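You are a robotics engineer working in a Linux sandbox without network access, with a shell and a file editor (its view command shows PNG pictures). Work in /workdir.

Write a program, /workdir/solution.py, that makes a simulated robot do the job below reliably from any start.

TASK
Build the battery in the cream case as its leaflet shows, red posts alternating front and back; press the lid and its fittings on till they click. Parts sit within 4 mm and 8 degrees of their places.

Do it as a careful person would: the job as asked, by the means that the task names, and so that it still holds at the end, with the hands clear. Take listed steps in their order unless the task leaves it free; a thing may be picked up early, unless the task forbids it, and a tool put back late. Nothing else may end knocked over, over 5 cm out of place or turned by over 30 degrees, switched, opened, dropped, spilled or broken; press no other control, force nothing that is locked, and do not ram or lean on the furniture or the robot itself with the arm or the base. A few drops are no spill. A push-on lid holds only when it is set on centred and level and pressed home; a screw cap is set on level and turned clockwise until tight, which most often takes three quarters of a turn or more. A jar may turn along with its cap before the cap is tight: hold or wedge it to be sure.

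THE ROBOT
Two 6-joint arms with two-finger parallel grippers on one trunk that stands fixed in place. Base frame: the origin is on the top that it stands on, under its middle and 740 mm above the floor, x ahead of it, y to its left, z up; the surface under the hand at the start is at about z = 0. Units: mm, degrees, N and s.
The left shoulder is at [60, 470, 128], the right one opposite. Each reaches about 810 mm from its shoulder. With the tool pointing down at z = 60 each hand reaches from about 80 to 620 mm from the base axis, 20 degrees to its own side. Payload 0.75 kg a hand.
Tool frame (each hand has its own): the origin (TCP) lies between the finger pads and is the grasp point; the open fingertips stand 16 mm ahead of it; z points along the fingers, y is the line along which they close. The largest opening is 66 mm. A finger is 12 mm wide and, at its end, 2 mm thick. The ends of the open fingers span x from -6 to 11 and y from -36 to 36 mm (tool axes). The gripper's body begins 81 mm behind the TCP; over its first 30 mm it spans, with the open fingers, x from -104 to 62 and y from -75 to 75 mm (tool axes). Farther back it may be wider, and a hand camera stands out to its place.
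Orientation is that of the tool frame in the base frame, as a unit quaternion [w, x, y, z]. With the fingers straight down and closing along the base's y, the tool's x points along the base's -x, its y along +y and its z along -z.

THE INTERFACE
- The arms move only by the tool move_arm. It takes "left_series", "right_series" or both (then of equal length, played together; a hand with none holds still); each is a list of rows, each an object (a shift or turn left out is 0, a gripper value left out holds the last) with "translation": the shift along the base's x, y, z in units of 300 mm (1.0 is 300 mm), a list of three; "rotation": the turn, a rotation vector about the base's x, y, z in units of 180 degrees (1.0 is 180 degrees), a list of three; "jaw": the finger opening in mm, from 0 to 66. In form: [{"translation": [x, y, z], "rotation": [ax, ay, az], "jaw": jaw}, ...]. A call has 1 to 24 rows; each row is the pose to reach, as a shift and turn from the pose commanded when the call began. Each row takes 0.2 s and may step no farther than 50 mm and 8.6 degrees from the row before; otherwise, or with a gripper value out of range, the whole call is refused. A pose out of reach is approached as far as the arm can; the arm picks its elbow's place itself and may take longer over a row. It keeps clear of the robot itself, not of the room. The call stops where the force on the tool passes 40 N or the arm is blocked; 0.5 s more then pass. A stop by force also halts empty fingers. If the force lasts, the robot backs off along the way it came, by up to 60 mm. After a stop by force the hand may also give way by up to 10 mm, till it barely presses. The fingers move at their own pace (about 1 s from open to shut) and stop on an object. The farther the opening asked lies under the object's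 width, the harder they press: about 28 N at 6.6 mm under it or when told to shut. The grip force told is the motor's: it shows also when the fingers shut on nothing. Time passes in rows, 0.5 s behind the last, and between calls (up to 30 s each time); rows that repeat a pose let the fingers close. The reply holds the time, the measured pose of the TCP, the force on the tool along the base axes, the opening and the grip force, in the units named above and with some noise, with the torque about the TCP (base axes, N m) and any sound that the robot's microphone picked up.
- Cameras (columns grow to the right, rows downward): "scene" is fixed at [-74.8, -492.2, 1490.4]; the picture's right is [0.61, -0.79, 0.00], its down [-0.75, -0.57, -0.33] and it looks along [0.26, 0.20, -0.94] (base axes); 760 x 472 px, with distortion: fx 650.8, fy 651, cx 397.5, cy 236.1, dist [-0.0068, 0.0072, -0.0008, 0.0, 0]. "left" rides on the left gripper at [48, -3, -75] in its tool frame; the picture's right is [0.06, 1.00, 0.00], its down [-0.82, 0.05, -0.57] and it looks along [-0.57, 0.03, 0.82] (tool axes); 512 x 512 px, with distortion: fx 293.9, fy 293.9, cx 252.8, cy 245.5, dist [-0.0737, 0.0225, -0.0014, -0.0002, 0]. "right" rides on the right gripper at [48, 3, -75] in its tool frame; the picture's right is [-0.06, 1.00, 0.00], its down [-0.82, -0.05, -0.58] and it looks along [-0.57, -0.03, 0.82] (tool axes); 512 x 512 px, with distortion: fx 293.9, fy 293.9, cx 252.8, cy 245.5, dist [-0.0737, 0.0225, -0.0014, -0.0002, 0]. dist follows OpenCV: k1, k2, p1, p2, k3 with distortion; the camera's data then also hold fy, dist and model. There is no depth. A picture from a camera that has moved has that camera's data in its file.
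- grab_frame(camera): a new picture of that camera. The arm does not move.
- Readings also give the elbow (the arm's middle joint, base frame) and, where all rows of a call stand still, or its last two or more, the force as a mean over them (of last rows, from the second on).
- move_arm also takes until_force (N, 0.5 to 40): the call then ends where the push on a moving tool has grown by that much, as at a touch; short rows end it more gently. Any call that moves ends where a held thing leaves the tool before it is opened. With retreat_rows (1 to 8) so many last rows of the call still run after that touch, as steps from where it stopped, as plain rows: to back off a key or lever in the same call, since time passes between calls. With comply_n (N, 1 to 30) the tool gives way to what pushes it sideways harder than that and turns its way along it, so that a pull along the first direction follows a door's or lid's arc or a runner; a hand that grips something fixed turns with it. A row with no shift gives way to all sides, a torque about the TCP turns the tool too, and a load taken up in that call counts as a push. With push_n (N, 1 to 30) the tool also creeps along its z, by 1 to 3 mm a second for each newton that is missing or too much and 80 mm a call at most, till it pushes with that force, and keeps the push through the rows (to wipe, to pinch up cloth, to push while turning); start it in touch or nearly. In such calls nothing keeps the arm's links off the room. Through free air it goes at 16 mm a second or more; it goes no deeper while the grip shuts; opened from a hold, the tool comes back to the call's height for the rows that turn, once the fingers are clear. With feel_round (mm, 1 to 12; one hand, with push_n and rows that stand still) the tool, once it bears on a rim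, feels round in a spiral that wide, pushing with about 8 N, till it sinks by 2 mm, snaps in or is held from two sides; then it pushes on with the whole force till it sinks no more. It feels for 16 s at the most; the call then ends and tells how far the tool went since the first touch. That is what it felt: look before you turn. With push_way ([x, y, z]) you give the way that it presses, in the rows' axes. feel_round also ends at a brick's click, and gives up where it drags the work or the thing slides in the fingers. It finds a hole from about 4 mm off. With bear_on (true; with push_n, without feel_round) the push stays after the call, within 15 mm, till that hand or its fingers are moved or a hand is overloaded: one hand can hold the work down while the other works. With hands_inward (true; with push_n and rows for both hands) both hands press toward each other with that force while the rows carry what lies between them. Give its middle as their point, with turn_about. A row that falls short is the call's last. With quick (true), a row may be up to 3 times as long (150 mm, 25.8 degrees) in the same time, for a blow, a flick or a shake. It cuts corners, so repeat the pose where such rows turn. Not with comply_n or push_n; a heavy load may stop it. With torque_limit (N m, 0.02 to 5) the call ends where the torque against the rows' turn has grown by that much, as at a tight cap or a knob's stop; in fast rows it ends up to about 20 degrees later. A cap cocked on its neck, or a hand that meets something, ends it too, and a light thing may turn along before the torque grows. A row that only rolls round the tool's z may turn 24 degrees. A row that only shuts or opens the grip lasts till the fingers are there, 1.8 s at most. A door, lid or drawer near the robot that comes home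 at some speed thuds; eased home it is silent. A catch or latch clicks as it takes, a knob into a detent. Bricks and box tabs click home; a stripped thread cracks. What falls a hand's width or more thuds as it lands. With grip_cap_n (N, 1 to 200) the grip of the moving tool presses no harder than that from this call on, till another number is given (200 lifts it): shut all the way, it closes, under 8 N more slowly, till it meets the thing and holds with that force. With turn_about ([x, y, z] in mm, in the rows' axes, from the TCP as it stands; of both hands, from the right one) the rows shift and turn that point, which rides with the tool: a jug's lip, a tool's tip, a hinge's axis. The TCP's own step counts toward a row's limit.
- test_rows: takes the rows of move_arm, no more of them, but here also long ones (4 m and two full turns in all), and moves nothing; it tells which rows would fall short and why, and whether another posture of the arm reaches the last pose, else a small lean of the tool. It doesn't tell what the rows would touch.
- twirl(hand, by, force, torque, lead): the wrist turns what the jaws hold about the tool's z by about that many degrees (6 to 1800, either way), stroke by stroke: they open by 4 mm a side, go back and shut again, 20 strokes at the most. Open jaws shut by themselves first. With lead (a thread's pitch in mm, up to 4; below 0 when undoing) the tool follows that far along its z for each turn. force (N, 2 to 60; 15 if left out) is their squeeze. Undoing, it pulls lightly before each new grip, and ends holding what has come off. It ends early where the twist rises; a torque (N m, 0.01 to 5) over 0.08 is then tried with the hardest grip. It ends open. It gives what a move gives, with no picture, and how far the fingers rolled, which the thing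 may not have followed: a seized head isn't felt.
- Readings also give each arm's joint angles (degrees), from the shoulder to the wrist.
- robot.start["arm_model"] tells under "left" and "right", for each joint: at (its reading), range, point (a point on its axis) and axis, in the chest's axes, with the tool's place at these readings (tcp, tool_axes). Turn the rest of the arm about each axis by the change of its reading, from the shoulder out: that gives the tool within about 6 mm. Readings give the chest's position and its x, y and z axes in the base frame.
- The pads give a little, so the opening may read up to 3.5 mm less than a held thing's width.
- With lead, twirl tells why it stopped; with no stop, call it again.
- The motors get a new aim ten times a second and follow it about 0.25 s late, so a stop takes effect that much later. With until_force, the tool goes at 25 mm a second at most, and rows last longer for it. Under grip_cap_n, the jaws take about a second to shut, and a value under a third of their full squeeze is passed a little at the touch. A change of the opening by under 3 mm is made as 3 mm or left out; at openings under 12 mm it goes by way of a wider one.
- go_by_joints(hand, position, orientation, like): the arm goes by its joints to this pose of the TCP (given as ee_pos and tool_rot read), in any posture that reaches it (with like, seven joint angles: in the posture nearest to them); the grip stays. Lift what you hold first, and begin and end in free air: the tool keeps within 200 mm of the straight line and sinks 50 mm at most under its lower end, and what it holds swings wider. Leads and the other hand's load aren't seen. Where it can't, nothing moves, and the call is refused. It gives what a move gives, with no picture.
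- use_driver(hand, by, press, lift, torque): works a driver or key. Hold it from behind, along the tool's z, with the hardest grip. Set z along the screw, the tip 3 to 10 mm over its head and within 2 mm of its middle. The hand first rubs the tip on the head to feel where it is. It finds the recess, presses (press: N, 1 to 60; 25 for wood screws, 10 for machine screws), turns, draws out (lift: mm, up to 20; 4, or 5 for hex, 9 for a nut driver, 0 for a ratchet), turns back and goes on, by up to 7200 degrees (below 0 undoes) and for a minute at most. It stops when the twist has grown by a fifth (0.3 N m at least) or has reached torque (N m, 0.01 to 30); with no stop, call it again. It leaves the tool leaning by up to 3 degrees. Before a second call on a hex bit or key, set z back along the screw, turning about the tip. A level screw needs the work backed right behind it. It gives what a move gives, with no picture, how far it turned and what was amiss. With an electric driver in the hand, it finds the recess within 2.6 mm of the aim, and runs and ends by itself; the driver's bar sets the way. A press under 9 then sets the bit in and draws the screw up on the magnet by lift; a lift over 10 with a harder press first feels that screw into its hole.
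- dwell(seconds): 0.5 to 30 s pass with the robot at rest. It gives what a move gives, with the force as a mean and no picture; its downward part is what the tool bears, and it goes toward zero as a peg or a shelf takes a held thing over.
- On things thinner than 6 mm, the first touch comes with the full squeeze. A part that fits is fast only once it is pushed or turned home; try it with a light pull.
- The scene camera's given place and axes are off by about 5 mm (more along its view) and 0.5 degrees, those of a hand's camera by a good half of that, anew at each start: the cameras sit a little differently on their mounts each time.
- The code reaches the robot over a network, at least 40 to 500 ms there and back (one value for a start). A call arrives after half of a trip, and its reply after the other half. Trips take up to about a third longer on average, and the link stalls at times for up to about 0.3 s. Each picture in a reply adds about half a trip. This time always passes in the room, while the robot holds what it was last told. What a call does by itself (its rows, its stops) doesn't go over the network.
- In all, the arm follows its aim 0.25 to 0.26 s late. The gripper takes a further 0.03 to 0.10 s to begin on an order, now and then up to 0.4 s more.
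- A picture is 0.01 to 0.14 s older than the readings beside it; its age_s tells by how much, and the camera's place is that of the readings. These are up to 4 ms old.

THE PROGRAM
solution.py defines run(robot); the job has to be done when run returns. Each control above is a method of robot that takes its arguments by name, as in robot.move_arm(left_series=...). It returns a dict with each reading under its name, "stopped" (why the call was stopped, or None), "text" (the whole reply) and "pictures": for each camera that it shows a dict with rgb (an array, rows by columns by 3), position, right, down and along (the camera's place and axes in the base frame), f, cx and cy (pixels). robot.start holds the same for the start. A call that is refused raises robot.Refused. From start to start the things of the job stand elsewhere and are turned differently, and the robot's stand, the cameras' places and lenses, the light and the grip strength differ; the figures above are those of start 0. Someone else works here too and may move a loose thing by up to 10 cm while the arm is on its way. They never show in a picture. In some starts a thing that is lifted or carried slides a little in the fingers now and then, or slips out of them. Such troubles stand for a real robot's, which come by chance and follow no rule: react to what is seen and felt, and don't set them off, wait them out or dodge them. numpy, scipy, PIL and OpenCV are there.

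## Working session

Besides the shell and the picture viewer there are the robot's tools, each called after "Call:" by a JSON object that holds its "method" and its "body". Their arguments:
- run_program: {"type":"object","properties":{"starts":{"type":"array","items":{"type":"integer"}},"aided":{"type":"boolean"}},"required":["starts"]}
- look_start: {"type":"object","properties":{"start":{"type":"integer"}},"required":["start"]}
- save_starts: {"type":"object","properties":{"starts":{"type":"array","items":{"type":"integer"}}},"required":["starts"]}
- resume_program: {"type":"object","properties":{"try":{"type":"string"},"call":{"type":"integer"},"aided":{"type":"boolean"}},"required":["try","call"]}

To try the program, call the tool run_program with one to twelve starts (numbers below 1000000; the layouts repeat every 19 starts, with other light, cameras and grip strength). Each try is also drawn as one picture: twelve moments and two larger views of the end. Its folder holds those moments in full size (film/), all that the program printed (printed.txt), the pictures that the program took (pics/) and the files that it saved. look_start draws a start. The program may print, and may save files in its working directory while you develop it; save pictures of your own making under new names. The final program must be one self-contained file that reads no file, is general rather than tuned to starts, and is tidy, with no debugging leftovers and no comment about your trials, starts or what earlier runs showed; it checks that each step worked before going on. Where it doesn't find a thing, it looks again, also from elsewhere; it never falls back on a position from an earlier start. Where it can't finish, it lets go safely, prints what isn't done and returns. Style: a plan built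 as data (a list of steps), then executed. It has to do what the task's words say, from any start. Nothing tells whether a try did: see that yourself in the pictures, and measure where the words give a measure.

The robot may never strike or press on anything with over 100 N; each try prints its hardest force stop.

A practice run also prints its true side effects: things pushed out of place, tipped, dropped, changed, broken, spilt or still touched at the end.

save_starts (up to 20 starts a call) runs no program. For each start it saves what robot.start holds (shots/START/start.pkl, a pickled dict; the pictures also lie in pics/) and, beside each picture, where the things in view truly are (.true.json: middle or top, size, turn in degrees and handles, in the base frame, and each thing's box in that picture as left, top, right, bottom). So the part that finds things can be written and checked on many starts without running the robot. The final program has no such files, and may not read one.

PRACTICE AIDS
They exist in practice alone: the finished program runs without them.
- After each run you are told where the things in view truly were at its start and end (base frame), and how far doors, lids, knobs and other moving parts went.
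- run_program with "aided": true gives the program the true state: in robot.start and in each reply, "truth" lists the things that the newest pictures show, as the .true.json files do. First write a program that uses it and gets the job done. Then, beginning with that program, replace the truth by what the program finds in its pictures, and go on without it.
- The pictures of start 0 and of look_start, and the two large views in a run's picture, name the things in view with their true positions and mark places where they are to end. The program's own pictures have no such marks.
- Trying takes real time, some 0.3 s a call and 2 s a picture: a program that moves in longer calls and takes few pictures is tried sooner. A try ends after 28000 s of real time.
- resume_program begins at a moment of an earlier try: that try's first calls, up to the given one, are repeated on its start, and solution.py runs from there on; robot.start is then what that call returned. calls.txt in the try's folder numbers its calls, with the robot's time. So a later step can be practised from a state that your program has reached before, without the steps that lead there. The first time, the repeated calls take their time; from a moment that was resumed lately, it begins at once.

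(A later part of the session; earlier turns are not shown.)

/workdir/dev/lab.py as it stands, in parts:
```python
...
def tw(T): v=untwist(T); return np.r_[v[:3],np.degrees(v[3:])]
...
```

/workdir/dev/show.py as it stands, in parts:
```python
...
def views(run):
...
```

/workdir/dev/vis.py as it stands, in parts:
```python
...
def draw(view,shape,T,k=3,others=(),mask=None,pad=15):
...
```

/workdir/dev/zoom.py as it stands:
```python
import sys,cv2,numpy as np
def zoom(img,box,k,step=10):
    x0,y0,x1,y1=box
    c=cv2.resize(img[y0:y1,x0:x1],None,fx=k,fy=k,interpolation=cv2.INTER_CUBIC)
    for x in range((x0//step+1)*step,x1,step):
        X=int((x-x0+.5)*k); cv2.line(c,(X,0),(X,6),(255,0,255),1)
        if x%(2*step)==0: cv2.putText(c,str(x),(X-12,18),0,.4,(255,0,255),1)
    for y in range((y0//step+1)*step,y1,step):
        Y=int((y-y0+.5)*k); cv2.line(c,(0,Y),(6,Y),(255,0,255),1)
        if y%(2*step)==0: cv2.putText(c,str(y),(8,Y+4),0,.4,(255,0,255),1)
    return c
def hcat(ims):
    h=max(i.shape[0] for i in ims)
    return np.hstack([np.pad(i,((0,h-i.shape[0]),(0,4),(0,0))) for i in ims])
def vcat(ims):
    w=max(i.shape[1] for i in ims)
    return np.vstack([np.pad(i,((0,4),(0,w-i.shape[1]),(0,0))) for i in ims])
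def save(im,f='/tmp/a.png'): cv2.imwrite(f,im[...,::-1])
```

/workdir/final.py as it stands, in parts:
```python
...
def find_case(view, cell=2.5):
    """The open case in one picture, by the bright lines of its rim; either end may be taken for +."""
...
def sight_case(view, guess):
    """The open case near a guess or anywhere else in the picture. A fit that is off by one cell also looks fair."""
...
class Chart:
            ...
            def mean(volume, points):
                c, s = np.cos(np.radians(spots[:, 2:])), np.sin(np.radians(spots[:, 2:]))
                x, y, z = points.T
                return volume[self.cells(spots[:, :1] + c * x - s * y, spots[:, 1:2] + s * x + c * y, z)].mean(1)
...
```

```bash
cd /workdir/dev; cat parts/p2*; grep -n "def find_case" -A70 parts/p6a*
```

```text
# ---------------------------------------------------------------- shapes, as solids and as edges to be seen

ANY = np.zeros(3)
BRIGHT = np.array([.577, .577, .577])
RED = np.array([.816, -.408, -.408])
GREEN = np.array([-.408, .816, -.408])
BLUE = np.array([-.707, 0, .707])


class Shape:
    """Boxes and upright cylinders, with edge points: place, tangent, outward, colour inside less outside.
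    The tint is that colour step along the silhouette; level edges are rounded with a radius."""

    def __init__(self, tint=ANY, radius=0.):
        self.tint, self.radius = tint, radius
        self.boxes, self.cylinders, self.flanks, self.edges = [], [], [], []

    def edge(self, points, tangent, outward, hue):
        self.edges.append(np.hstack(np.broadcast_arrays(points, tangent, outward, hue)))

    def line(self, a, b, outward, gap, hue=ANY):
        a, b = np.array(a, float), np.array(b, float)
        length = np.linalg.norm(b - a)
        share = np.linspace(0, 1, max(int(length / gap), 2) + 2)[1:-1, None]
        self.edge(a + share * (b - a), (b - a) / length, outward, hue)

    def frame(self, x0, x1, y0, y1, z, gap, hue=ANY):
        for x, y, side in ((x0, y0, -1), (x1, y1, 1)):
            self.line((x0, y, z), (x1, y, z), (0, side, 0), gap, hue)
            self.line((x, y0, z), (x, y1, z), (side, 0, 0), gap, hue)

    def ring(self, x, y, z, r, count, hue=ANY):
        a = (np.arange(count) + .5) * 2 * np.pi / count
        outward = np.c_[np.cos(a), np.sin(a), 0 * a]
        self.edge(outward * r + (x, y, z), np.c_[-np.sin(a), np.cos(a), 0 * a], outward, hue)

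    def box(self, x0, x1, y0, y1, z0, z1, gap=None, top=ANY, foot=True):
        self.boxes.append(((x0, y0, z0), (x1, y1, z1)))
        if gap:
            self.frame(x0, x1, y0, y1, z1, gap, top)
            if foot:
                self.frame(x0, x1, y0, y1, z0, gap)
            for x in (x0, x1):
                for y in (y0, y1):
                    self.line((x, y, z0), (x, y, z1), (x - (x0 + x1) / 2, y - (y0 + y1) / 2, 0), gap)

    def cylinder(self, x, y, r, z0, z1, count=0, top=True, foot=False):
        self.cylinders.append((x, y, r, z0, z1))
        if count:
            self.flanks.append((x, y, r, z0, z1, max(2, int(count * (z1 - z0) / (7 * r)))))
            for z, shown in ((z0, foot), (z1, top)):
                if shown:
                    self.ring(x, y, z, r, count)

    def distance(self, points):
        """How far each point lies outside the solids; below 0 within."""
        gaps = []
        if self.boxes:
            B = np.array(self.boxes, float)
            gaps.append(np.maximum(B[:, 0] - points[:, None], points[:, None] - B[:, 1]))
        if self.cylinders:
            C, z = np.array(self.cylinders, float), points[:, 2:]
            side = np.linalg.norm(points[:, None, :2] - C[:, :2], axis=2) - C[:, 2]
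            gaps.append(np.stack([side, np.maximum(C[:, 3] - z, z - C[:, 4]), side * 0 - 1e3], 2))
        gaps = np.concatenate(gaps, 1)
        return (np.linalg.norm(gaps.clip(0), axis=2) + gaps.max(2).clip(None, 0)).min(1)

    def edge_points(self, eye):
        rows = list(self.edges)
        for x, y, r, z0, z1, count in self.flanks:
            distance = np.hypot(eye[0] - x, eye[1] - y)
            if distance > 1.5 * r:
                for a in np.arctan2(eye[1] - y, eye[0] - x) + np.arccos(r / distance) * np.array([-1, 1]):
                    row = np.tile([x + r * np.cos(a), y + r * np.sin(a), 0, 0, 0, 1, np.cos(a), np.sin(a), 0, 0, 0, 0], (count, 1))
                    row[:, 2] = np.linspace(z0, z1, count + 2)[1:-1]
                    rows.append(row)
        return np.vstack(rows)

    def hides(self, eye, points, grow=-.2, reach=1.):
        """Whether a solid lies on the ray from the eye to each point (farther, with a reach over 1)."""
        D = points - eye
        D = np.where(abs(D) < 1e-9, 1e-9, D)
        hidden = np.zeros(len(points), bool)
        if self.boxes:
            B = np.array(self.boxes, float)
            a, b = (B[:, 0] - grow - eye) / D[:, None], (B[:, 1] + grow - eye) / D[:, None]
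            enter, leave = np.minimum(a, b).max(2), np.maximum(a, b).min(2)
            hidden |= ((enter < leave) & (enter < reach) & (leave > 0)).any(1)
        if self.cylinders:
            C = np.array(self.cylinders, float)
            e = eye[:2] - C[:, :2]
            A, B = (D[:, :2] ** 2).sum(1)[:, None], D[:, :2] @ e.T
            square = B * B - A * ((e * e).sum(1) - (C[:, 2] + grow) ** 2)
            root = np.sqrt(np.maximum(square, 0))
            a, b = (C[:, 3] - grow - eye[2]) / D[:, 2:], (C[:, 4] + grow - eye[2]) / D[:, 2:]
            enter = np.maximum((-B - root) / A, np.minimum(a, b))
            leave = np.minimum((root - B) / A, np.maximum(a, b))
            hidden |= ((square > 0) & (enter < leave) & (enter < reach) & (leave > 0)).any(1)
        return hidden


# A finger in sections along the tool's z: z, x from, x to, and its inner and outer y beyond half the opening.
FINGER = [(16, -3, 8.5, 0, 2), (0, -9, 14, 1.5, 11), (-20, -17, 20, 3.5, 19), (-45, -26, 30, 6, 26), (-62, -26, 30, 7, 26)]


class View:
    """A picture with its lens and the camera's true pose."""

    def __init__(self, picture, T):
        self.T, self.q, self.hand, self.labels = T, None, None, None
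        self.rgb = picture['rgb']
        self.size = np.array(self.rgb.shape[1::-1])
        self.focal = np.array([picture['f'], picture.get('fy', picture['f'])])
        self.centre = np.array([picture['cx'], picture['cy']])
        self.lens = np.array(picture['dist'], float)
        self.masked = np.zeros(self.rgb.shape[:2], np.uint8)

    def project(self, points):
        """Pixels of points given in the camera's frame."""
        z = np.maximum(points[..., 2], 1.)
        x, y = points[..., 0] / z, points[..., 1] / z
        r = np.minimum(x * x + y * y, 4)
        k1, k2, p1, p2, k3 = self.lens
        gain = 1 + r * (k1 + r * (k2 + r * k3))
        return self.centre + self.focal * np.stack([x * gain + 2 * p1 * x * y + p2 * (r + 2 * x * x),
                                                    y * gain + p1 * (r + 2 * y * y) + 2 * p2 * x * y], -1)

    def pixels(self, points):
        return self.project(apply(inv(self.T), points))

    def rays(self, pixels):
        K = np.array([[self.focal[0], 0, self.centre[0]], [0, self.focal[1], self.centre[1]], [0, 0, 1]])
        flat = cv2.undistortPoints(np.array(pixels, float).reshape(-1, 1, 2), K, self.lens).reshape(-1, 2)
        return np.c_[flat, np.ones(len(flat))] @ self.T[:3, :3].T

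    def on_level(self, pixels, z):
        rays = self.rays(pixels)
        return self.T[:3, 3] + rays * (z - self.T[2, 3]) / np.minimum(rays[:, 2:], -.05)

    def shows(self, pixels):
        u, v = np.moveaxis(np.clip(np.round(pixels), 0, self.size - 1).astype(int), -1, 0)
        return (pixels > 3).all(-1) & (pixels < self.size - 4).all(-1) & (self.masked[v, u] == 0)

    def mask_fingers(self, eye, width, margin):
        for side in (-1, 1):
            for pair in zip(FINGER, FINGER[1:]):
                corners = [(x, side * (width / 2 + y), z) for z, x0, x1, y0, y1 in pair for x in (x0, x1) for y in (y0, y1)]
                corners = apply(inv(eye), corners)
                pixels = self.project(corners) if corners[:, 2].min() > 25 else self.centre + .9 * self.focal * corners[:, :2] / np.maximum(corners[:, 2:], 3)
                cv2.fillConvexPoly(self.masked, cv2.convexHull(np.round(pixels).astype(np.int32)), 1)
        self.masked = cv2.dilate(self.masked, cv2.getStructuringElement(cv2.MORPH_ELLIPSE, (2 * margin + 1,) * 2))


def sample(image, pixels):
    grid = pixels.reshape(len(pixels), -1, 2).astype(np.float32)
    found = cv2.remap(image, grid[..., 0], grid[..., 1], cv2.INTER_LINEAR, borderMode=cv2.BORDER_REPLICATE)
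    return found.reshape(pixels.shape[:-1] + image.shape[2:]).astype(np.float32)


# ---------------------------------------------------------------- fitting a shape to pictures

def outline(view, shape, T, others=()):
    """The edge points that the view should show: places, pixels, outward normals and colour steps."""
    seen = inv(view.T) @ T
    eye = inv(seen)[:3, 3]
    rows = shape.edge_points(eye)
    points = apply(seen, rows[:, :3])
    rows = rows[(points[:, 2] > 20) & view.shows(view.project(points))]
    rows = rows[~shape.hides(eye, rows[:, :3])]
    for other, where in others:
        relative = inv(where) @ T
        rows = rows[~other.hides(apply(relative, eye), apply(relative, rows[:, :3]), grow=.7)]
    ray = rows[:, :3] - eye
    across = np.cross(ray / np.linalg.norm(ray, axis=1, keepdims=True), rows[:, 3:6])
    length = np.linalg.norm(across, axis=1)
    rows, across = rows[length > .2], (across / (length[:, None] + 1e-9))[length > .2]
    places, hues = rows[:, :3], rows[:, 9:]
    across *= np.where((across * rows[:, 6:9]).sum(1) < 0, -1, 1)[:, None]
    before, behind = (shape.hides(eye, places + step * across, grow=0, reach=9.) for step in (.4, -.4))
    rim = (before != behind) & ~hues.any(1)
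    hues = np.where(rim[:, None], shape.tint, hues)
    across[rim & before] *= -1
    places = places + across * (shape.radius * rim * (1 - np.hypot(*across[:, :2].T) - abs(across[:, 2])))[:, None]
    pixels = view.project(apply(seen, places))
    along = view.project(apply(seen, places + .1 * rows[:, 3:6])) - pixels
    normals = np.c_[along[:, 1], -along[:, 0]] / (np.linalg.norm(along, axis=1, keepdims=True) + 1e-12)
    normals *= np.sign(((view.project(apply(seen, places + .1 * across)) - pixels) * normals).sum(1))[:, None]
    return places, pixels, normals, hues


def nearest_steps(view, pixels, normals, hues, width):
    """For each edge point, how far along its normal the picture has a fitting step, and how clear that is."""
    offsets = np.arange(-int(2 * width) - 2, int(2 * width) + 2.1, .5)
    grid = pixels[:, None] + offsets[:, None] * normals[:, None]
    along = np.c_[-normals[:, 1], normals[:, 0]][:, None]
    colours = cv2.GaussianBlur(sum(sample(view.rgb, grid + k * along) for k in (-1, 0, 1)) / 3, (7, 1), 1.2)
    steps = (colours[:, :-4] - colours[:, 4:]) / 2
    strength = np.where(hues.any(1)[:, None], (steps * hues[:, None]).sum(2), np.linalg.norm(steps, axis=2))
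    a, b, c = strength[:, :-2], strength[:, 1:-1], strength[:, 2:]
    contrast = np.maximum(b, 0) / (colours[:, 3:-3].mean(2) + 30)
    merit = ((b >= a) & (b > c) & (contrast > .012)) * contrast / (contrast + .05) * np.exp(-.5 * (offsets[3:-3] / width) ** 2)
    best = np.arange(len(merit)), merit.argmax(1)
    a, b, c, contrast = a[best], b[best], c[best], contrast[best]
    return (offsets[3:-3][best[1]] + .25 * (a - c) / np.minimum(a - 2 * b + c, -1e-6),
            (merit[best] > 0) * contrast / (contrast + .03))


class Fit:
    def __init__(self, T, covariance, score, count):
        self.T, self.covariance, self.score, self.count = T, covariance, score, count
        self.evidence = (score - .35) * count


def refine(views, shape, guess, doubt, others=(), start=None, widths=(3, 2, 1.5, 1, 1)):
    """Draws the shape onto the edges of the pictures. The score is the share of its edges that were found."""
    T, firm = guess if start is None else start, np.linalg.inv(doubt)
    for width in widths:
        found = []
        for view in views:
            places, pixels, normals, hues = outline(view, shape, T, others)
            if len(places):
                seen = inv(view.T) @ T
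                slope = np.stack([((view.project(apply(seen, places + .01 * axis)) - pixels) * normals).sum(1) / .01
                                  for axis in np.eye(3)], 1)
                found.append(np.column_stack([slope, np.cross(places, slope), *nearest_steps(view, pixels, normals, hues, width)]))
        if sum(map(len, found)) < 8:
            return Fit(guess, doubt, 0, 0)
        found = np.vstack(found)
        J, offset, clear = found[:, :6], found[:, 6], found[:, 7]
        step, pull = np.zeros(6), firm @ untwist(inv(guess) @ T)
        for _ in range(3):
            weight = clear / (1 + ((offset - J @ step) / (.6 * width)) ** 2) ** 2
            H = J.T @ (weight[:, None] * J) + firm
            step = np.linalg.solve(H, J.T @ (weight * offset) - pull)
        T = T @ twist(step)
    return Fit(T, np.linalg.inv(H), (clear * (abs(offset - J @ step) < 1)).mean(), len(found))


def search(views, shape, guess, doubt, others=(), tries=1200, seed=0):
    """Tries many poses around a guess, coarse to fine, and gives the one whose edges lie best."""
    rng, edges = np.random.default_rng(seed), []
    for view in views:
        places, _, normals, hues = outline(view, shape, guess, others)
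        chosen = rng.permutation(len(places))[:int(140 / len(views) ** .6)]
        if len(chosen) >= 8:
            edges.append((view, places[chosen], normals[chosen].astype(np.float32), hues[chosen].astype(np.float32)))
    root, middle, scatter, best = np.linalg.cholesky(doubt), np.zeros(6), np.eye(6), np.zeros((1, 6))
    for blur in (3, 2, 1.5, 1) if edges else ():
        draws = middle + rng.standard_normal((tries, 6)) @ scatter.T
        draws[0] = middle
        moves, steps = draws @ root.T, []
        turns = Rotation.from_rotvec(moves[:, 3:]).as_matrix().transpose(0, 2, 1)
        for view, places, normals, hues in edges:
            image = cv2.GaussianBlur(view.rgb.astype(np.float32), (0, 0), blur)
            scale = blur / 8 / (image @ np.full((3, 1), 1 / 3, np.float32) + 30)
            pixels = view.project(apply(inv(view.T) @ guess, places @ turns + moves[:, None, :3]).astype(np.float32))
            du, dv = (sample(cv2.Sobel(image, -1, *order) * scale, pixels) for order in ((1, 0), (0, 1)))
            inward = -du * normals[:, :1] - dv * normals[:, 1:]
            askew = np.linalg.norm(dv * normals[:, :1] - du * normals[:, 1:], axis=2)
            steps.append(np.where(hues.any(1), (inward * hues).sum(2) - .3 * askew, np.linalg.norm(inward, axis=2) - askew).clip(0))
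        steps = np.hstack(steps)
        best = draws[np.argsort(.004 * (draws ** 2).sum(1) - (steps / (steps + .06)).mean(1))[:15]]
        middle = best[:3].mean(0)
        scatter = np.linalg.cholesky(.04 * (best - middle).T @ (best - middle) + .03 * scatter @ scatter.T + 1e-6 * np.eye(6))
    return guess @ twist(root @ best[0])


def locate(views, shape, guess, doubt, others=(), good=.6, searches=2, widths=(3, 2, 1.5, 1, 1)):
    """Refines a guess and, while that fits badly, searches around it."""
    best = refine(views, shape, guess, doubt, others, widths=widths)
    for seed in range(searches):
        if best.score >= good:
            break
        start = search(views[-4:], shape, guess, doubt, others, seed=seed)
        best = max(best, refine(views, shape, guess, doubt, others, start), key=lambda fit: fit.score)
    return best
22:def find_case(view, cell=2.5):
23-    """The open case in one picture, by the bright lines of its rim; either end may be taken for +."""
24-    x, y, _ = view.on_level([(253, 140)], 92)[0]
25-    grid = level_grid(x - 260, x + 260, y - 260, y + 260, 92, cell)
26-    pixels = view.pixels(grid)
27-    white = np.log(sample(cv2.GaussianBlur(view.rgb.min(2), (0, 0), .8), pixels) + 20)
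28-    ridges = cv2.morphologyEx(white, cv2.MORPH_TOPHAT, cv2.getStructuringElement(cv2.MORPH_ELLIPSE, (5, 5)))
29-    ridges = (ridges / (ridges + .15) * view.shows(pixels)).astype(np.float32)
30-    peaks = []
31-    for yaw in range(0, 180, 4):
32-        for scale in (.95, 1, 1.05):
33-            match = cv2.filter2D(ridges, -1, rim_template(yaw, scale, cell), borderType=cv2.BORDER_CONSTANT)
34-            peaks.append((match.max(), match.argmax(), yaw, scale))
35-    best, tried = Fit(np.eye(4), None, 0, 0), []
36-    doubt = carried(spread((2.5, 2.5, 6), (3, 3, 1.5)), place(z=92))
37-    for _, index, yaw, scale in sorted(peaks, reverse=True):
38-        rim = view.T[:3, 3] + (grid.reshape(-1, 3)[index] - view.T[:3, 3]) / scale
39-        if best.score > .7 or len(tried) == 4:
40-            break
41-        if all(np.linalg.norm(rim - other) > 14 for other in tried):
42-            tried.append(rim)
43-            fit = locate([view], KINDS['case'].shape, place(*rim - (0, 0, 92), yaw), doubt, good=.72)
44-            for fit in [fit] + [refine([view], KINDS['case'].shape, fit.T @ place(x), doubt) for x in (-28, 28)]:
45-                best = fit if fit.evidence > best.evidence and fit.count > 150 else best
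46-    return best
47-
48-
49-def sight_case(view, guess):
50-    """The open case near a guess or anywhere else in the picture. A fit that is off by one cell also looks fair."""
51-    shape, doubt = KINDS['case'].shape, carried(spread(3, 1.2), place(z=92))
52-    fit = locate([view], shape, guess, doubt, good=.7, searches=1)
53-    fit = max([fit] + [refine([view], shape, fit.T @ place(x), doubt) for x in (-28, 28)], key=lambda fit: fit.evidence)
54-    if fit.score < .78:
55-        fit = max(fit, find_case(view), key=lambda fit: fit.evidence)
56-    return fit if fit.T[:3, 0] @ guess[:3, 0] > 0 else Fit(fit.T @ place(yaw=180), fit.covariance, fit.score, fit.count)
57-
58-
59-def label_side(views, T):
60-    """Above 0 where the case's blue label and red + are on the side -y of T, below 0 where they are on the other."""
61-    def patch(xs, zs):
62-        return np.array([(x, -40.8, z) for x in xs for z in zs])
63-    patches = patch(range(-40, 41, 5), (24, 30, 36, 57)), patch((-76, -62), (60, 74)), patch(range(-40, 41, 10), (64, 84))
64-    evidence = 0
65-    for way, face in ((1, T), (-1, T @ place(yaw=180))):
66-        found = []
67-        for view in views:
68-            eye, pixels = apply(inv(face), view.T[:3, 3]), [view.pixels(apply(face, points)) for points in patches]
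69-            if -eye[1] - 41 > .2 * np.linalg.norm(eye) and view.shows(np.vstack(pixels)).all():
70-                label, plus, plain = (np.log(sample(view.rgb, at) + 10).mean(0) for at in pixels)
71-                found.append((label - plain) @ BLUE + (plus - plain) @ RED)
72-        if found:
73-            evidence += way * (max(found) - .18)
74-    return evidence
75-
76-
77-# Each colour as its lead in green and in blue over the mat's, in logarithms of the camera's values.
78-SHADES = {'mat': [(0, 0)], 'wood': [(-.05, -.5), (-.03, -.25)], 'cream': [(-.04, -.045)], 'lead': [(-.065, .055)], 'dark': [],
79-          'red': [(-.46, -.72), (-.3, -.42)], 'yellow': [(.3, -.85), (.17, -.55)], 'blue': [(-.11, .62), (-.1, .42)],
80-          'green': [(.3, .13), (.19, .08)]}
81-COLOURS = list(SHADES)
82-
83-
84-def chroma(view):
85-    logs = np.log(cv2.GaussianBlur(view.rgb.astype(np.float32), (0, 0), 1.) + 4)
86-    return logs @ np.float32([GREEN, BLUE, BRIGHT * .577]).T
87-
88-
89-def mat_colour(views):
90-    """The commonest colour of the bench, in the pictures of one camera."""
91-    grid, found = level_grid(100, 500, -560, 400, 0, 8).reshape(-1, 3), []
92-    for view in views:
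```

```bash
cd /workdir/runs/053_start142/pics; python3 -c "
import cv2,glob,numpy as np
fs=sorted(glob.glob('*_left.png'))
print(fs)
ims=[cv2.imread(f) for f in fs[1:13]]
for im,f in zip(ims,fs[1:]): cv2.putText(im,f,(5,20),0,.7,(255,0,0),2)
cv2.imwrite('/tmp/a.png',np.vstack([np.hstack(ims[i:i+4]) for i in (0,4,8)]))
"; cat ../calls.txt | sed -n 28,52p | cut -c1-160
```

```text
['000_left.png', '042_left.png', '044_left.png', '047_left.png', '049_left.png', '052_left.png', '055_left.png', '065_left.png', '067_left.png', '070_left.png', '072_left.png', '075_left.png', '077_left.png', '086_left.png', '088_left.png', '090_left.png', '093_left.png', '095_left.png', '098_left.png', '100_left.png', '108_left.png', '110_left.png', '112_left.png', '115_left.png', '117_left.png', '119_left.png', '122_left.png', '127_left.png', '130_left.png']
28 47.5 s move_arm
29 47.9 s grab_frame
30 53.6 s move_arm
31 55.5 s move_arm
32 59.2 s move_arm
33 59.5 s grab_frame
34 63.2 s move_arm
35 63.5 s grab_frame
36 66.8 s move_arm
37 67.1 s grab_frame
38 71.4 s move_arm
39 71.7 s grab_frame
40 75.0 s move_arm
41 75.3 s grab_frame
42 81.5 s move_arm
43 81.7 s grab_frame
44 97.0 s move_arm
45 99.1 s move_arm
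46 102.1 s move_arm
47 102.3 s grab_frame
48 105.8 s move_arm
49 110.2 s move_arm
50 110.5 s grab_frame
51 113.0 s move_arm
52 113.4 s grab_frame
```

View /tmp/a.png

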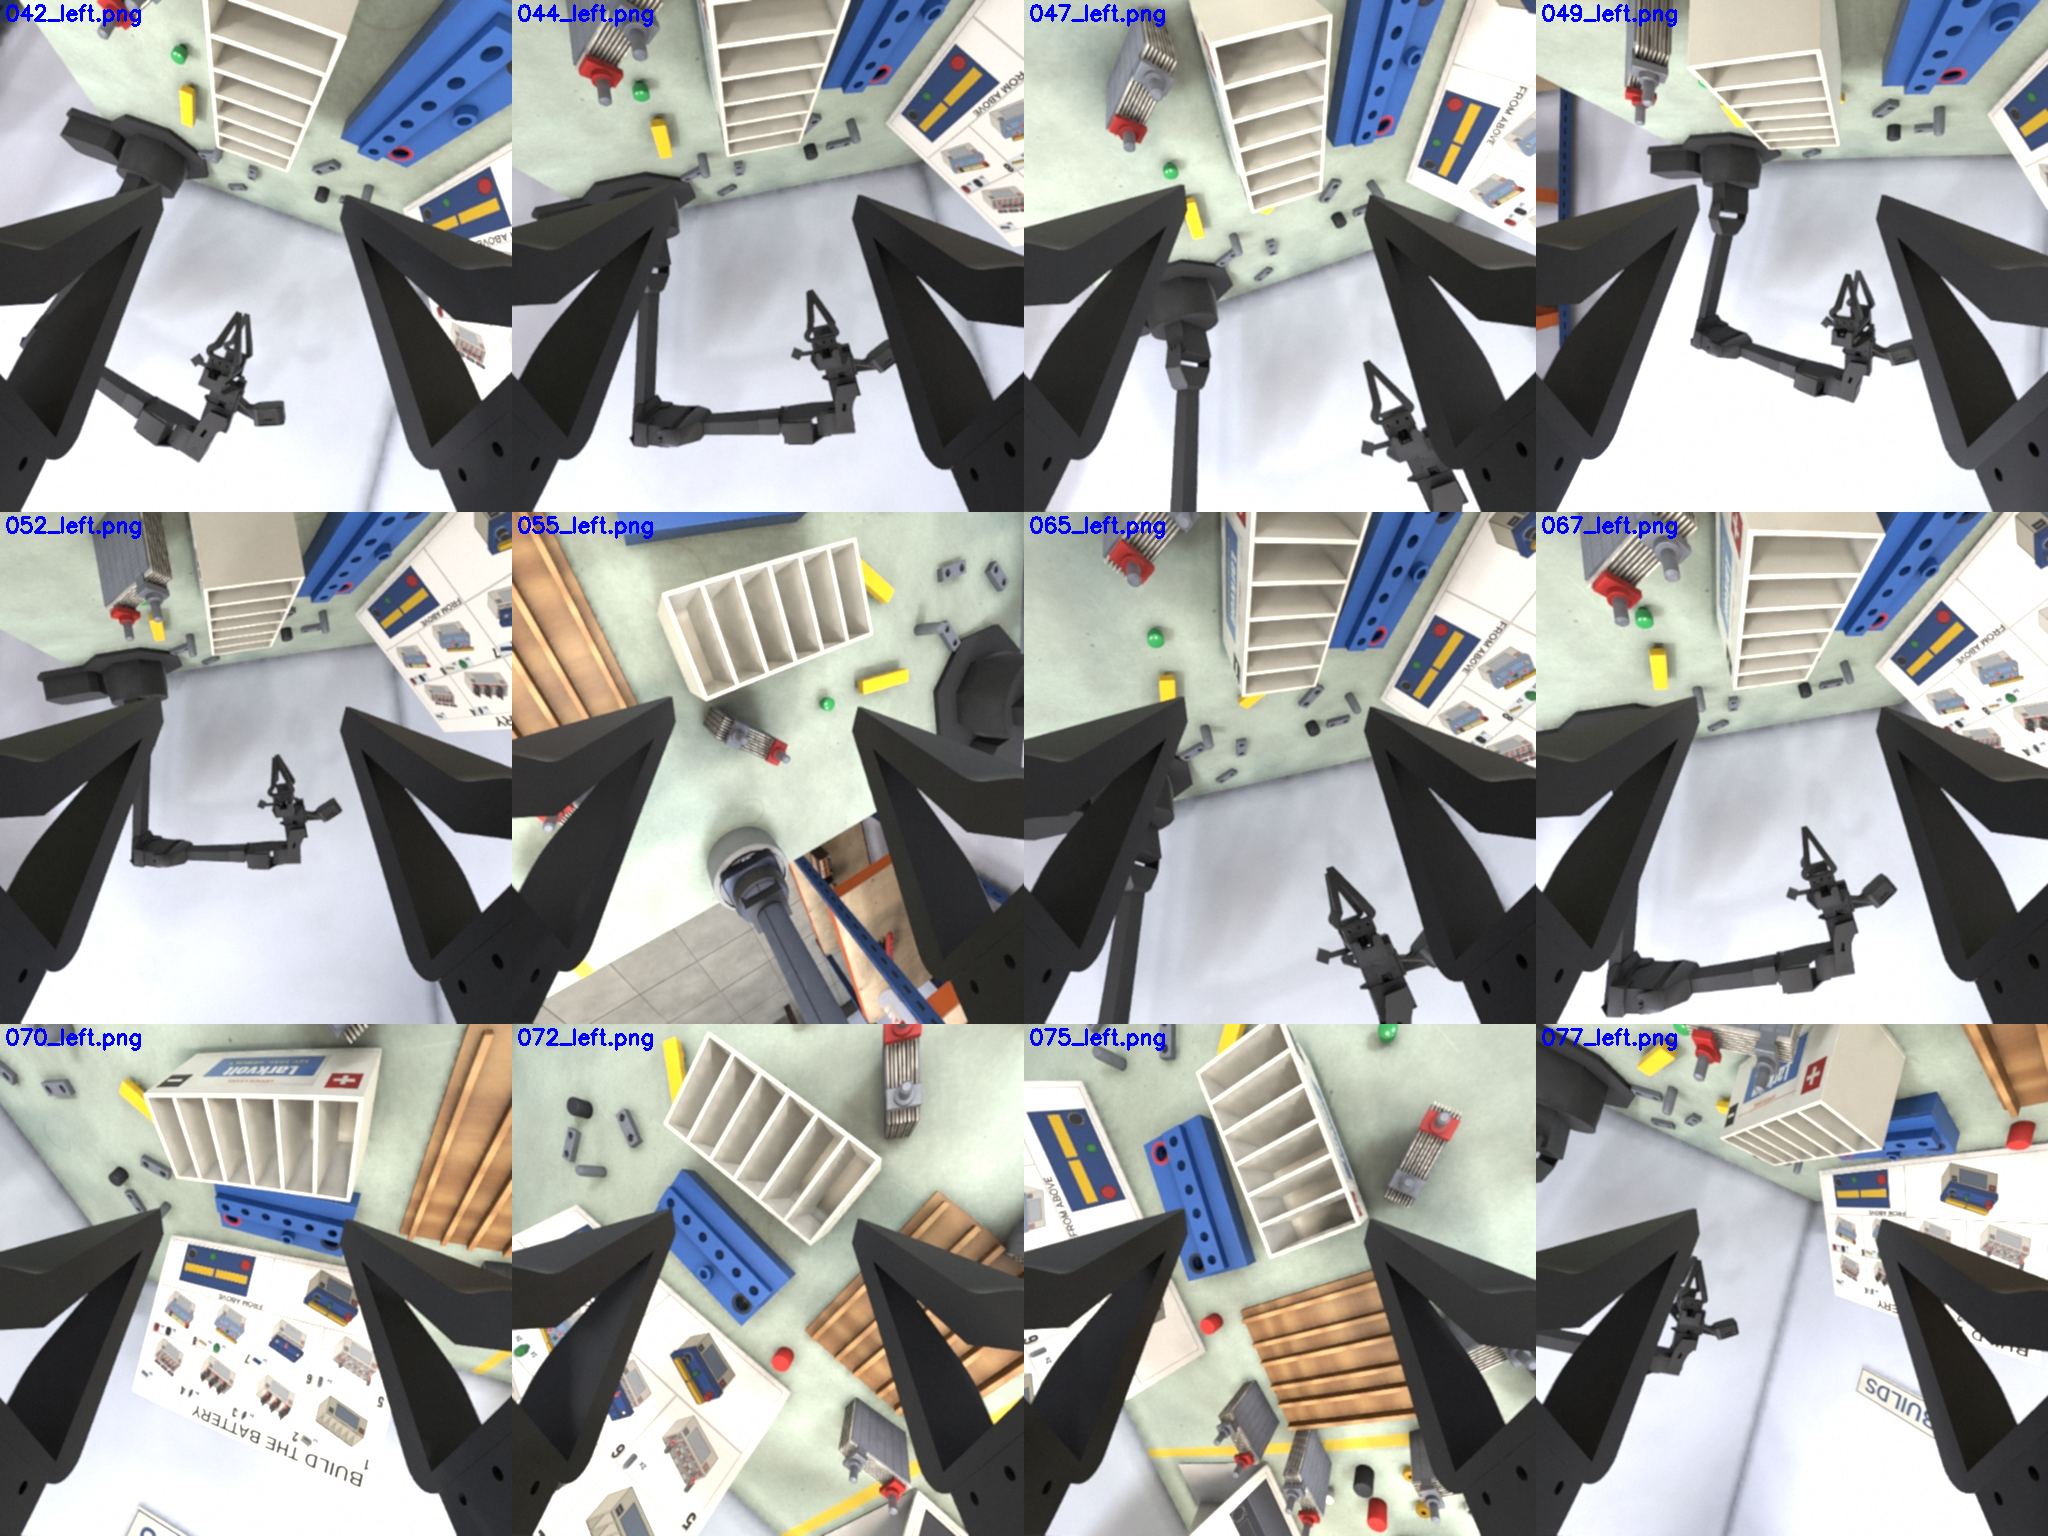

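```bash
cd /workdir/dev; cat lab.py | head -60; cat parts/p1* | sed -n 90,205p; cat parts/p4*
```

```text
import os,sys; os.environ['OPENBLAS_NUM_THREADS']='1'
sys.path.insert(0,'/workdir/dev')
import glob as _g, pickle, time
for _f in sorted(_g.glob('/workdir/dev/parts/p*.py')): exec(compile(open(_f).read(),_f,'exec'))
np.set_printoptions(precision=2,suppress=True,linewidth=170)
from rec import Rec,load
from zoom import *
def known(arm,s):
    c,W=pickle.load(open('/workdir/dev/g5.pkl','rb'))[s,arm.hand]; arm.model.adopt(c.x.copy()); return W
def draw(view,items,k=2,pad=15,crop=True,others=()):
    O=[outline(view,sh,T,[o for o in list(items)+list(others) if o[1] is not T]) for sh,T in items]; uv=np.vstack([o[1] for o in O])
    rgb=view.rgb.clip(0,255).astype(np.uint8)
    if len(uv)==0: return rgb
    lo=np.maximum(uv.min(0)-pad,0).astype(int) if crop else np.zeros(2,int); hi=np.minimum(uv.max(0)+pad,view.size).astype(int) if crop else view.size
    im=cv2.resize(rgb[lo[1]:hi[1],lo[0]:hi[0]],None,fx=k,fy=k,interpolation=cv2.INTER_CUBIC)
    for P,uv,n,hue in O:
        if len(P)==0: continue
        off,w=nearest_steps(view,uv,n,hue,1)
        for u,o,ww in zip(uv,off,w):
            p=((u-lo+.5)*k-.5)*16; cv2.circle(im,(int(p[0]),int(p[1])),16,(0,255,0) if ww>0 and abs(o)<1 else (255,0,255),-1,cv2.LINE_AA,4)
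    return im
def tw(T): v=untwist(T); return np.r_[v[:3],np.degrees(v[3:])]
def logviews(path,s,h='right'):
    L=load(path); m=Calibration(h,L[0][2]); c,W=pickle.load(open('/workdir/dev/g5.pkl','rb'))[s,h]; m.adopt(c.x); out=[]; last=L[0][2]
    for n,k,r in L:
        if 'time' in r: last=r
        if n=='grab_frame' and k['camera']==h:
            p=r['pictures'][h]; q=backward(h,camera_pose(p)@inv(m.mount)); v=View(p,m.tool(q)@m.eye); v.mask_fingers(m.eye,last[h+'_width'],4); v.q=q; v.tool=m.tool(q); v.truth=r.get('truth'); out.append(v)
    return out,W,m
_nf=[None]
def note(*a):
    if _nf[0] is None: _nf[0]=open("notes.txt" if "runs" in os.getcwd() else "/tmp/notes.txt","w")
    print(*(['%4d %4.0f'%(Rec.now.n,Rec.now.last['time'])] if Rec.now else []),*a,file=_nf[0],flush=True)
    """A covariance given in the frame T, as seen from outside that frame."""
    return adjoint(T) @ covariance @ adjoint(T).T


def pointing(yaw=0, lean=0):
    """Tool axes: fingers down, turned by yaw, then leaning about the line along which they close."""
    return rz(np.radians(yaw)) @ ry(-np.radians(lean)) @ np.diag([-1., 1, -1])


# ---------------------------------------------------------------- the arms' kinematics

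SHOULDER = {'left': np.array([60, 470, 128.]), 'right': np.array([60, -470, 128.])}
BONES = [(0, 0, 0), (0, 0, 0), (59.55, 0, 300), (0, 0, 300), (0, 0, 0), (0, 0, 0)]
HINGES = [rz, ry, ry, rz, ry, rz]
AXES = (2, 1, 1, 2, 1, 2)
SOFTNESS = np.radians([.25, .28, .28, .6, .6, 0])  # turn of each joint under 1 N m
HAND_LENGTH = 199.75
LOWEST = np.radians([-170, -100, 48, -100, 15, -171])
HIGHEST = np.radians([170, 67, 170, 100, 123, 171])


def forward(hand, q):
    upper = rz(q[0]) @ ry(q[1])
    fore = upper @ ry(q[2])
    R = fore @ rz(q[3]) @ ry(q[4]) @ rz(q[5])
    return pose(R, SHOULDER[hand] + upper @ BONES[2] + fore @ BONES[3] + R[:, 2] * HAND_LENGTH)


def backward(hand, T):
    """Joint angles, elbow up, for a tool pose; beyond reach, those of the stretched arm."""
    wrist = T[:3, 3] - HAND_LENGTH * T[:3, 2] - SHOULDER[hand]
    a, b, crank = np.hypot(BONES[2][0], BONES[2][2]), BONES[3][2], np.arctan2(BONES[2][0], BONES[2][2])
    bend = np.arccos(np.clip((wrist @ wrist - a * a - b * b) / (2 * a * b), -1, 1))
    q0 = np.arctan2(wrist[1], wrist[0])
    q1 = np.arctan2(np.hypot(*wrist[:2]), wrist[2]) - np.arctan2(b * np.sin(bend), a + b * np.cos(bend)) - crank
    M = (rz(q0) @ ry(q1 + bend + crank)).T @ T[:3, :3]
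    return np.array([q0, q1, bend + crank, np.arctan2(M[1, 2], M[0, 2]),
                     np.arccos(np.clip(M[2, 2], -1, 1)), np.arctan2(M[2, 1], -M[2, 0])])


def read_pose(reply, hand):
    w, x, y, z = reply[hand + '_tool_rot']
    return pose(Rotation.from_quat([x, y, z, w]).as_matrix(), reply[hand + '_ee_pos'])


def camera_pose(picture):
    u, _, vt = np.linalg.svd(np.array([picture['right'], picture['down'], picture['along']], float).T)
    return pose(u @ vt, picture['position'])


class Calibration:
    """Where tool and camera truly are: a small rigid error before each joint and in the camera's mount."""

    def __init__(self, hand, start):
        self.hand = hand
        self.mount = inv(read_pose(start, hand)) @ camera_pose(start['pictures'][hand])
        self.forget()

    def forget(self):
        prior = np.tile([.3, .3, .3, .1, .1, .1], (7, 1))
        prior[0, :5] = 3, 3, 1.5, .3, .3
        prior[1, 3] = .3
        prior[range(6), (5, 4, 4, 5, 4, 5)] = 1.2, .7, .7, 3, 2, 3
        prior[6] = 3, 3, 4, .3, .3, .3
        prior[:, 3:] = np.radians(prior[:, 3:])
        self.covariance = np.diag(prior.ravel() ** 2)
        self.adopt(np.zeros(42))

    def adopt(self, errors):
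        self.errors = errors
        self.steps = [pose(p=BONES[j]) @ twist(errors[6 * j:6 * j + 6]) for j in range(6)]
        self.eye = self.mount @ twist(errors[36:])

    def chain(self, q):
        T, frames = pose(p=SHOULDER[self.hand]), []
        for step, hinge, angle in zip(self.steps, HINGES, q):
            frames.append(T @ step)
            T = frames[-1] @ pose(hinge(angle))
        tool = T @ pose(p=(0, 0, HAND_LENGTH))
        return tool, frames + [tool @ self.eye]

    def tool(self, q):
        return self.chain(q)[0]

    def joints(self, T):
        """The joint readings at which the tool truly is at T."""
        q = backward(self.hand, T)
        for _ in range(4):
            q = backward(self.hand, T @ inv(self.tool(q)) @ forward(self.hand, q))
        return q

    def sensitivity(self, q, T):
        """How the seen pose of a thing at T changes with the errors."""
        return np.hstack([adjoint(inv(T) @ frame) for frame in self.chain(q)[1]])

    def solve(self, prior, sightings, guess, doubt):
        """Fits the errors and one thing's pose to its sightings: joints, pose in the camera, covariance."""
        errors, covariance = prior
        firm = np.linalg.inv(np.block([[covariance, np.zeros((42, 6))], [np.zeros((6, 42)), doubt]]))
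        T = guess
        for round_ in range(8):
            H, b = firm.copy(), -firm @ np.r_[self.errors - errors, untwist(inv(guess) @ T)]
            misfits = []
            for q, seen, covariance in sightings:
                e = untwist(inv(T) @ self.tool(q) @ self.eye @ seen)
                J = np.c_[self.sensitivity(q, T), -np.eye(6)]
                weight = np.linalg.inv(covariance)
                misfits.append(e @ weight @ e)
                weight = weight / (1 + misfits[-1] / (12 * 8 ** max(0, 4 - round_)))
                H += J.T @ weight @ J
                b -= J.T @ weight @ e
            step = np.linalg.solve(H, b)
            self.adopt(self.errors + step[:42])
            T = T @ twist(step[42:])
        self.covariance = np.linalg.inv(H)[:42, :42]
        return T, np.array(misfits)


# ---------------------------------------------------------------- the battery's parts
# Each frame has its origin under the part's middle. The case's x runs from + to -; its label faces -y.

CELL_X = (np.arange(6) - 2.5) * 28
POST_Y = 22


def case_shape():
    shape = Shape()
    shape.box(-85.3, 85.3, -40.8, 40.8, 0, 92)
    shape.frame(-85.3, 85.3, -40.8, 40.8, 92, 4, BRIGHT)
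    shape.frame(-85.3, 85.3, -40.8, 40.8, 0, 8)
    for x in (-85.3, 85.3):
        for y in (-40.8, 40.8):
            shape.line((x, y, 0), (x, y, 92), (x, y, 0), 8)
    for x in CELL_X:
        shape.frame(x - 12.55, x + 12.55, -38.1, 38.1, 92, 4.5, -BRIGHT)
    return shape


def pack_shape():
    """The red post is at -y."""
    shape = Shape()
    shape.box(-11.5, 11.5, -36, 36, 0, 70)
    shape.box(-10.1, 10.1, -37, 37, 0, 73)
    shape.frame(-11.5, 11.5, -36, 36, 0, 3.5)
    for side in (-1, 1):
        for x in (-11.5, 11.5):
            shape.line((x, 36 * side, 0), (x, 36 * side, 70), (x, 36 * side, 0), 6)
        y = side * POST_Y
        shape.box(-11, 11, y - 6, y + 6, 70, 78)
        shape.box(-11.5, 11.5, y - 7, y + 7, 77.8, 82.8)
        shape.frame(-11.5, 11.5, y - 7, y + 7, 82.8, 2.7)
        if side < 0:
            shape.frame(-11.5, 11.5, y - 7, y + 7, 77.8, 2.7, RED)
        shape.cylinder(0, y, 6.8, 82.8, 87.8)
        shape.ring(0, y, 87.8, 6.8, 14)
        shape.cylinder(0, y, 4, 87.8, 102.5, 14)
    return shape


def link_shape():
    shape = Shape()
    shape.box(-23, 23, -8.5, 8.5, 0, 10, 2.5)
    for x in (-14, 14):
        shape.ring(x, 0, 10, 5, 22)
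    return shape


def pillar_shape():
    shape = Shape()
    shape.cylinder(0, 0, 7.7, 0, 19, 24, top=False, foot=True)
    shape.cylinder(0, 0, 7.4, 19, 38, 24)
    shape.cylinder(0, 0, 5.7, 38, 40)
    shape.ring(0, 0, 40, 5.7, 14)
    shape.ring(0, 0, 0, 5, 18, -BRIGHT)
    return shape


def lid_shape():
    """The red ring is at -x; both rings are at -y."""
    shape = Shape(BLUE)
    shape.box(-89, 89, -44.5, 44.5, 0, 26.9, 5)
    shape.box(-84, 84, -4, 22, 26.9, 39, 5, foot=False)
    shape.cylinder(14, -26, 9, 26.9, 37, 18)
    shape.ring(14, -26, 37, 5.5, 16, -BRIGHT)
    for x in CELL_X:
        shape.ring(x, 9, 39, 5.8, 16, -BRIGHT)
    shape.ring(-70, -POST_Y, 27.2, 13.4, 24, RED)
    shape.ring(-70, -POST_Y, 27.2, 9.6, 20, -RED)
    shape.ring(70, -POST_Y, 27.2, 13.4, 24, -BLUE)
    return shape


def eye_shape():
    shape = Shape((-.55, .58, -.6))
    shape.cylinder(0, 0, 4.7, 0, 8, 14, top=False, foot=True)
    shape.cylinder(0, 0, 8.3, 8, 17, 30, foot=True)
    return shape


def strip_shape():
    shape = Shape((.4, .25, -.88), 1.3)
    shape.box(-39, 39, -9, 9, 8, 20, 2.5)
    for x in (-28, 0, 28):
        shape.cylinder(x, 0, 5, 0, 8, 16, top=False, foot=True)
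    return shape


def cap_shape(tint, radius):
    shape = Shape(tint, .8)
    shape.cylinder(0, 0, radius, 0, 23, 36, foot=True)
    shape.ring(0, 0, 0, 9.7, 48, -BRIGHT)
    return shape
```

```bash
cd /workdir/dev; cat > c142.py <<'E'
from show import *
run=sys.argv[1]
V=views(run)
ims=[]
for n,v in V.items():
    if v.hand!='left' or n>int(sys.argv[2]): continue
    case=[T for kd,T,lost,on,held in v.parts if kd=='case'][0]
    f=sight_case(v,case); g=find_case(v)
    print(n,round(f.score,2),f.count,tw(inv(case)@f.T),'| find',round(g.score,2),g.count, 'mean',v.rgb.mean().round(), 'sat',(v.rgb.min(2)>245).mean().round(2))
    ims.append(cv2.resize(draw(v,[(KINDS['case'].shape,f.T)],2,crop=False)[:600],None,fx=.5,fy=.5,interpolation=cv2.INTER_AREA) if 0 else draw(v,[(KINDS['case'].shape,f.T)],1,crop=False)[:300])
save(vcat([hcat(ims[i:i+4]) for i in range(0,min(len(ims),16),4)]))
E
python3 c142.py 053_start142 110
```

```text
33 0.53 312 [31.15 -4.35 -7.9  -0.13 -1.95 -2.56] | find 0.53 312 mean 160.0 sat 0.15
35 0.66 299 [ 34.1  -13.1  -12.    -1.04  -2.95  -1.55] | find 0.66 299 mean 151.0 sat 0.04
37 0.49 417 [-24.71  -5.22   0.64  -1.71  -0.73   1.43] | find 0.49 417 mean 162.0 sat 0.16
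39 0.53 406 [-22.67   6.05  -5.3    1.08  -1.86  -0.23] | find 0.53 406 mean 163.0 sat 0.22
41 0.63 416 [-27.14   0.94  -2.82   0.66  -0.03  -0.29] | find 0.63 416 mean 157.0 sat 0.07
43 0.52 390 [-20.45  -0.53 -10.95  -0.81   0.15   0.62] | find 0.52 390 mean 144.0 sat 0.04
50 0.76 354 [  9.71 -20.9   -8.44  -1.55  -2.93  -0.56] | find 0.76 354 mean 146.0 sat 0.03
52 0.55 403 [ 0.18  0.19 -0.78  0.18 -0.    0.11] | find 0.55 403 mean 162.0 sat 0.16
54 0.54 440 [-0.95 -0.28  0.98 -0.38 -0.57  0.05] | find 0.54 440 mean 166.0 sat 0.22
56 0.57 395 [-1.9   3.48  2.37  0.46 -1.04 -0.49] | find 0.55 396 mean 158.0 sat 0.09
58 0.6 392 [ 0.3   1.49  1.58  0.88 -1.28 -0.08] | find 0.6 392 mean 148.0 sat 0.05
60 0.49 421 [-0.16 -5.13  0.52 -0.26  0.26  0.55] | find 0.49 421 mean 164.0 sat 0.16
66 0.69 370 [  7.73 -11.03 -11.6   -0.44  -2.57  -1.78] | find 0.69 370 mean 147.0 sat 0.04
68 0.61 407 [ 0.15 -0.38  0.76  0.46  0.03  0.03] | find 0.61 407 mean 150.0 sat 0.1
70 0.63 407 [-1.99  0.3  -0.41  0.32  0.12 -0.05] | find 0.63 407 mean 151.0 sat 0.14
72 0.57 382 [ 0.7  -1.22 -1.92 -0.26  0.27 -0.12] | find 0.57 382 mean 160.0 sat 0.16
74 0.58 389 [-0.16 -4.82 -0.65 -0.07  0.02 -0.08] | find 0.58 389 mean 137.0 sat 0.02
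76 0.53 403 [ 2.3  -3.1  -0.66 -0.33  0.04 -0.29] | find 0.53 403 mean 159.0 sat 0.13
78 0.53 414 [ 1.4  -3.64 -2.08 -0.74  0.52 -0.51] | find 0.52 414 mean 165.0 sat 0.17
84 0.56 365 [ 3.45 -2.57 -9.85 -0.12 -1.92 -2.48] | find 0.56 365 mean 154.0 sat 0.11
86 0.55 412 [ 2.28  4.8  -4.4   1.21 -0.86 -2.39] | find 0.55 412 mean 158.0 sat 0.23
88 0.64 400 [-1.38  2.4  -6.62 -0.18 -0.86 -2.96] | find 0.64 400 mean 154.0 sat 0.12
90 0.62 381 [ 3.07 -6.49 -0.86 -0.24  0.31 -0.42] | find 0.62 381 mean 137.0 sat 0.02
92 0.63 399 [ 2.21 -1.93 -0.65 -0.63 -0.12  0.18] | find 0.62 399 mean 153.0 sat 0.11
94 0.45 411 [-1.62 -1.62 -0.14  0.14  0.21  0.02] | find 0.45 411 mean 174.0 sat 0.27
96 0.52 375 [-3.15 -0.82  0.36  0.14  0.14 -0.03] | find 0.52 375 mean 156.0 sat 0.12
100 0.45 424 [ 1.02 -0.38  0.45 -0.98 -0.13  0.32] | find 0.45 423 mean 177.0 sat 0.28
103 0.57 410 [ 0.6  -2.8   0.45 -0.7  -0.82  0.6 ] | find 0.57 410 mean 154.0 sat 0.05
```

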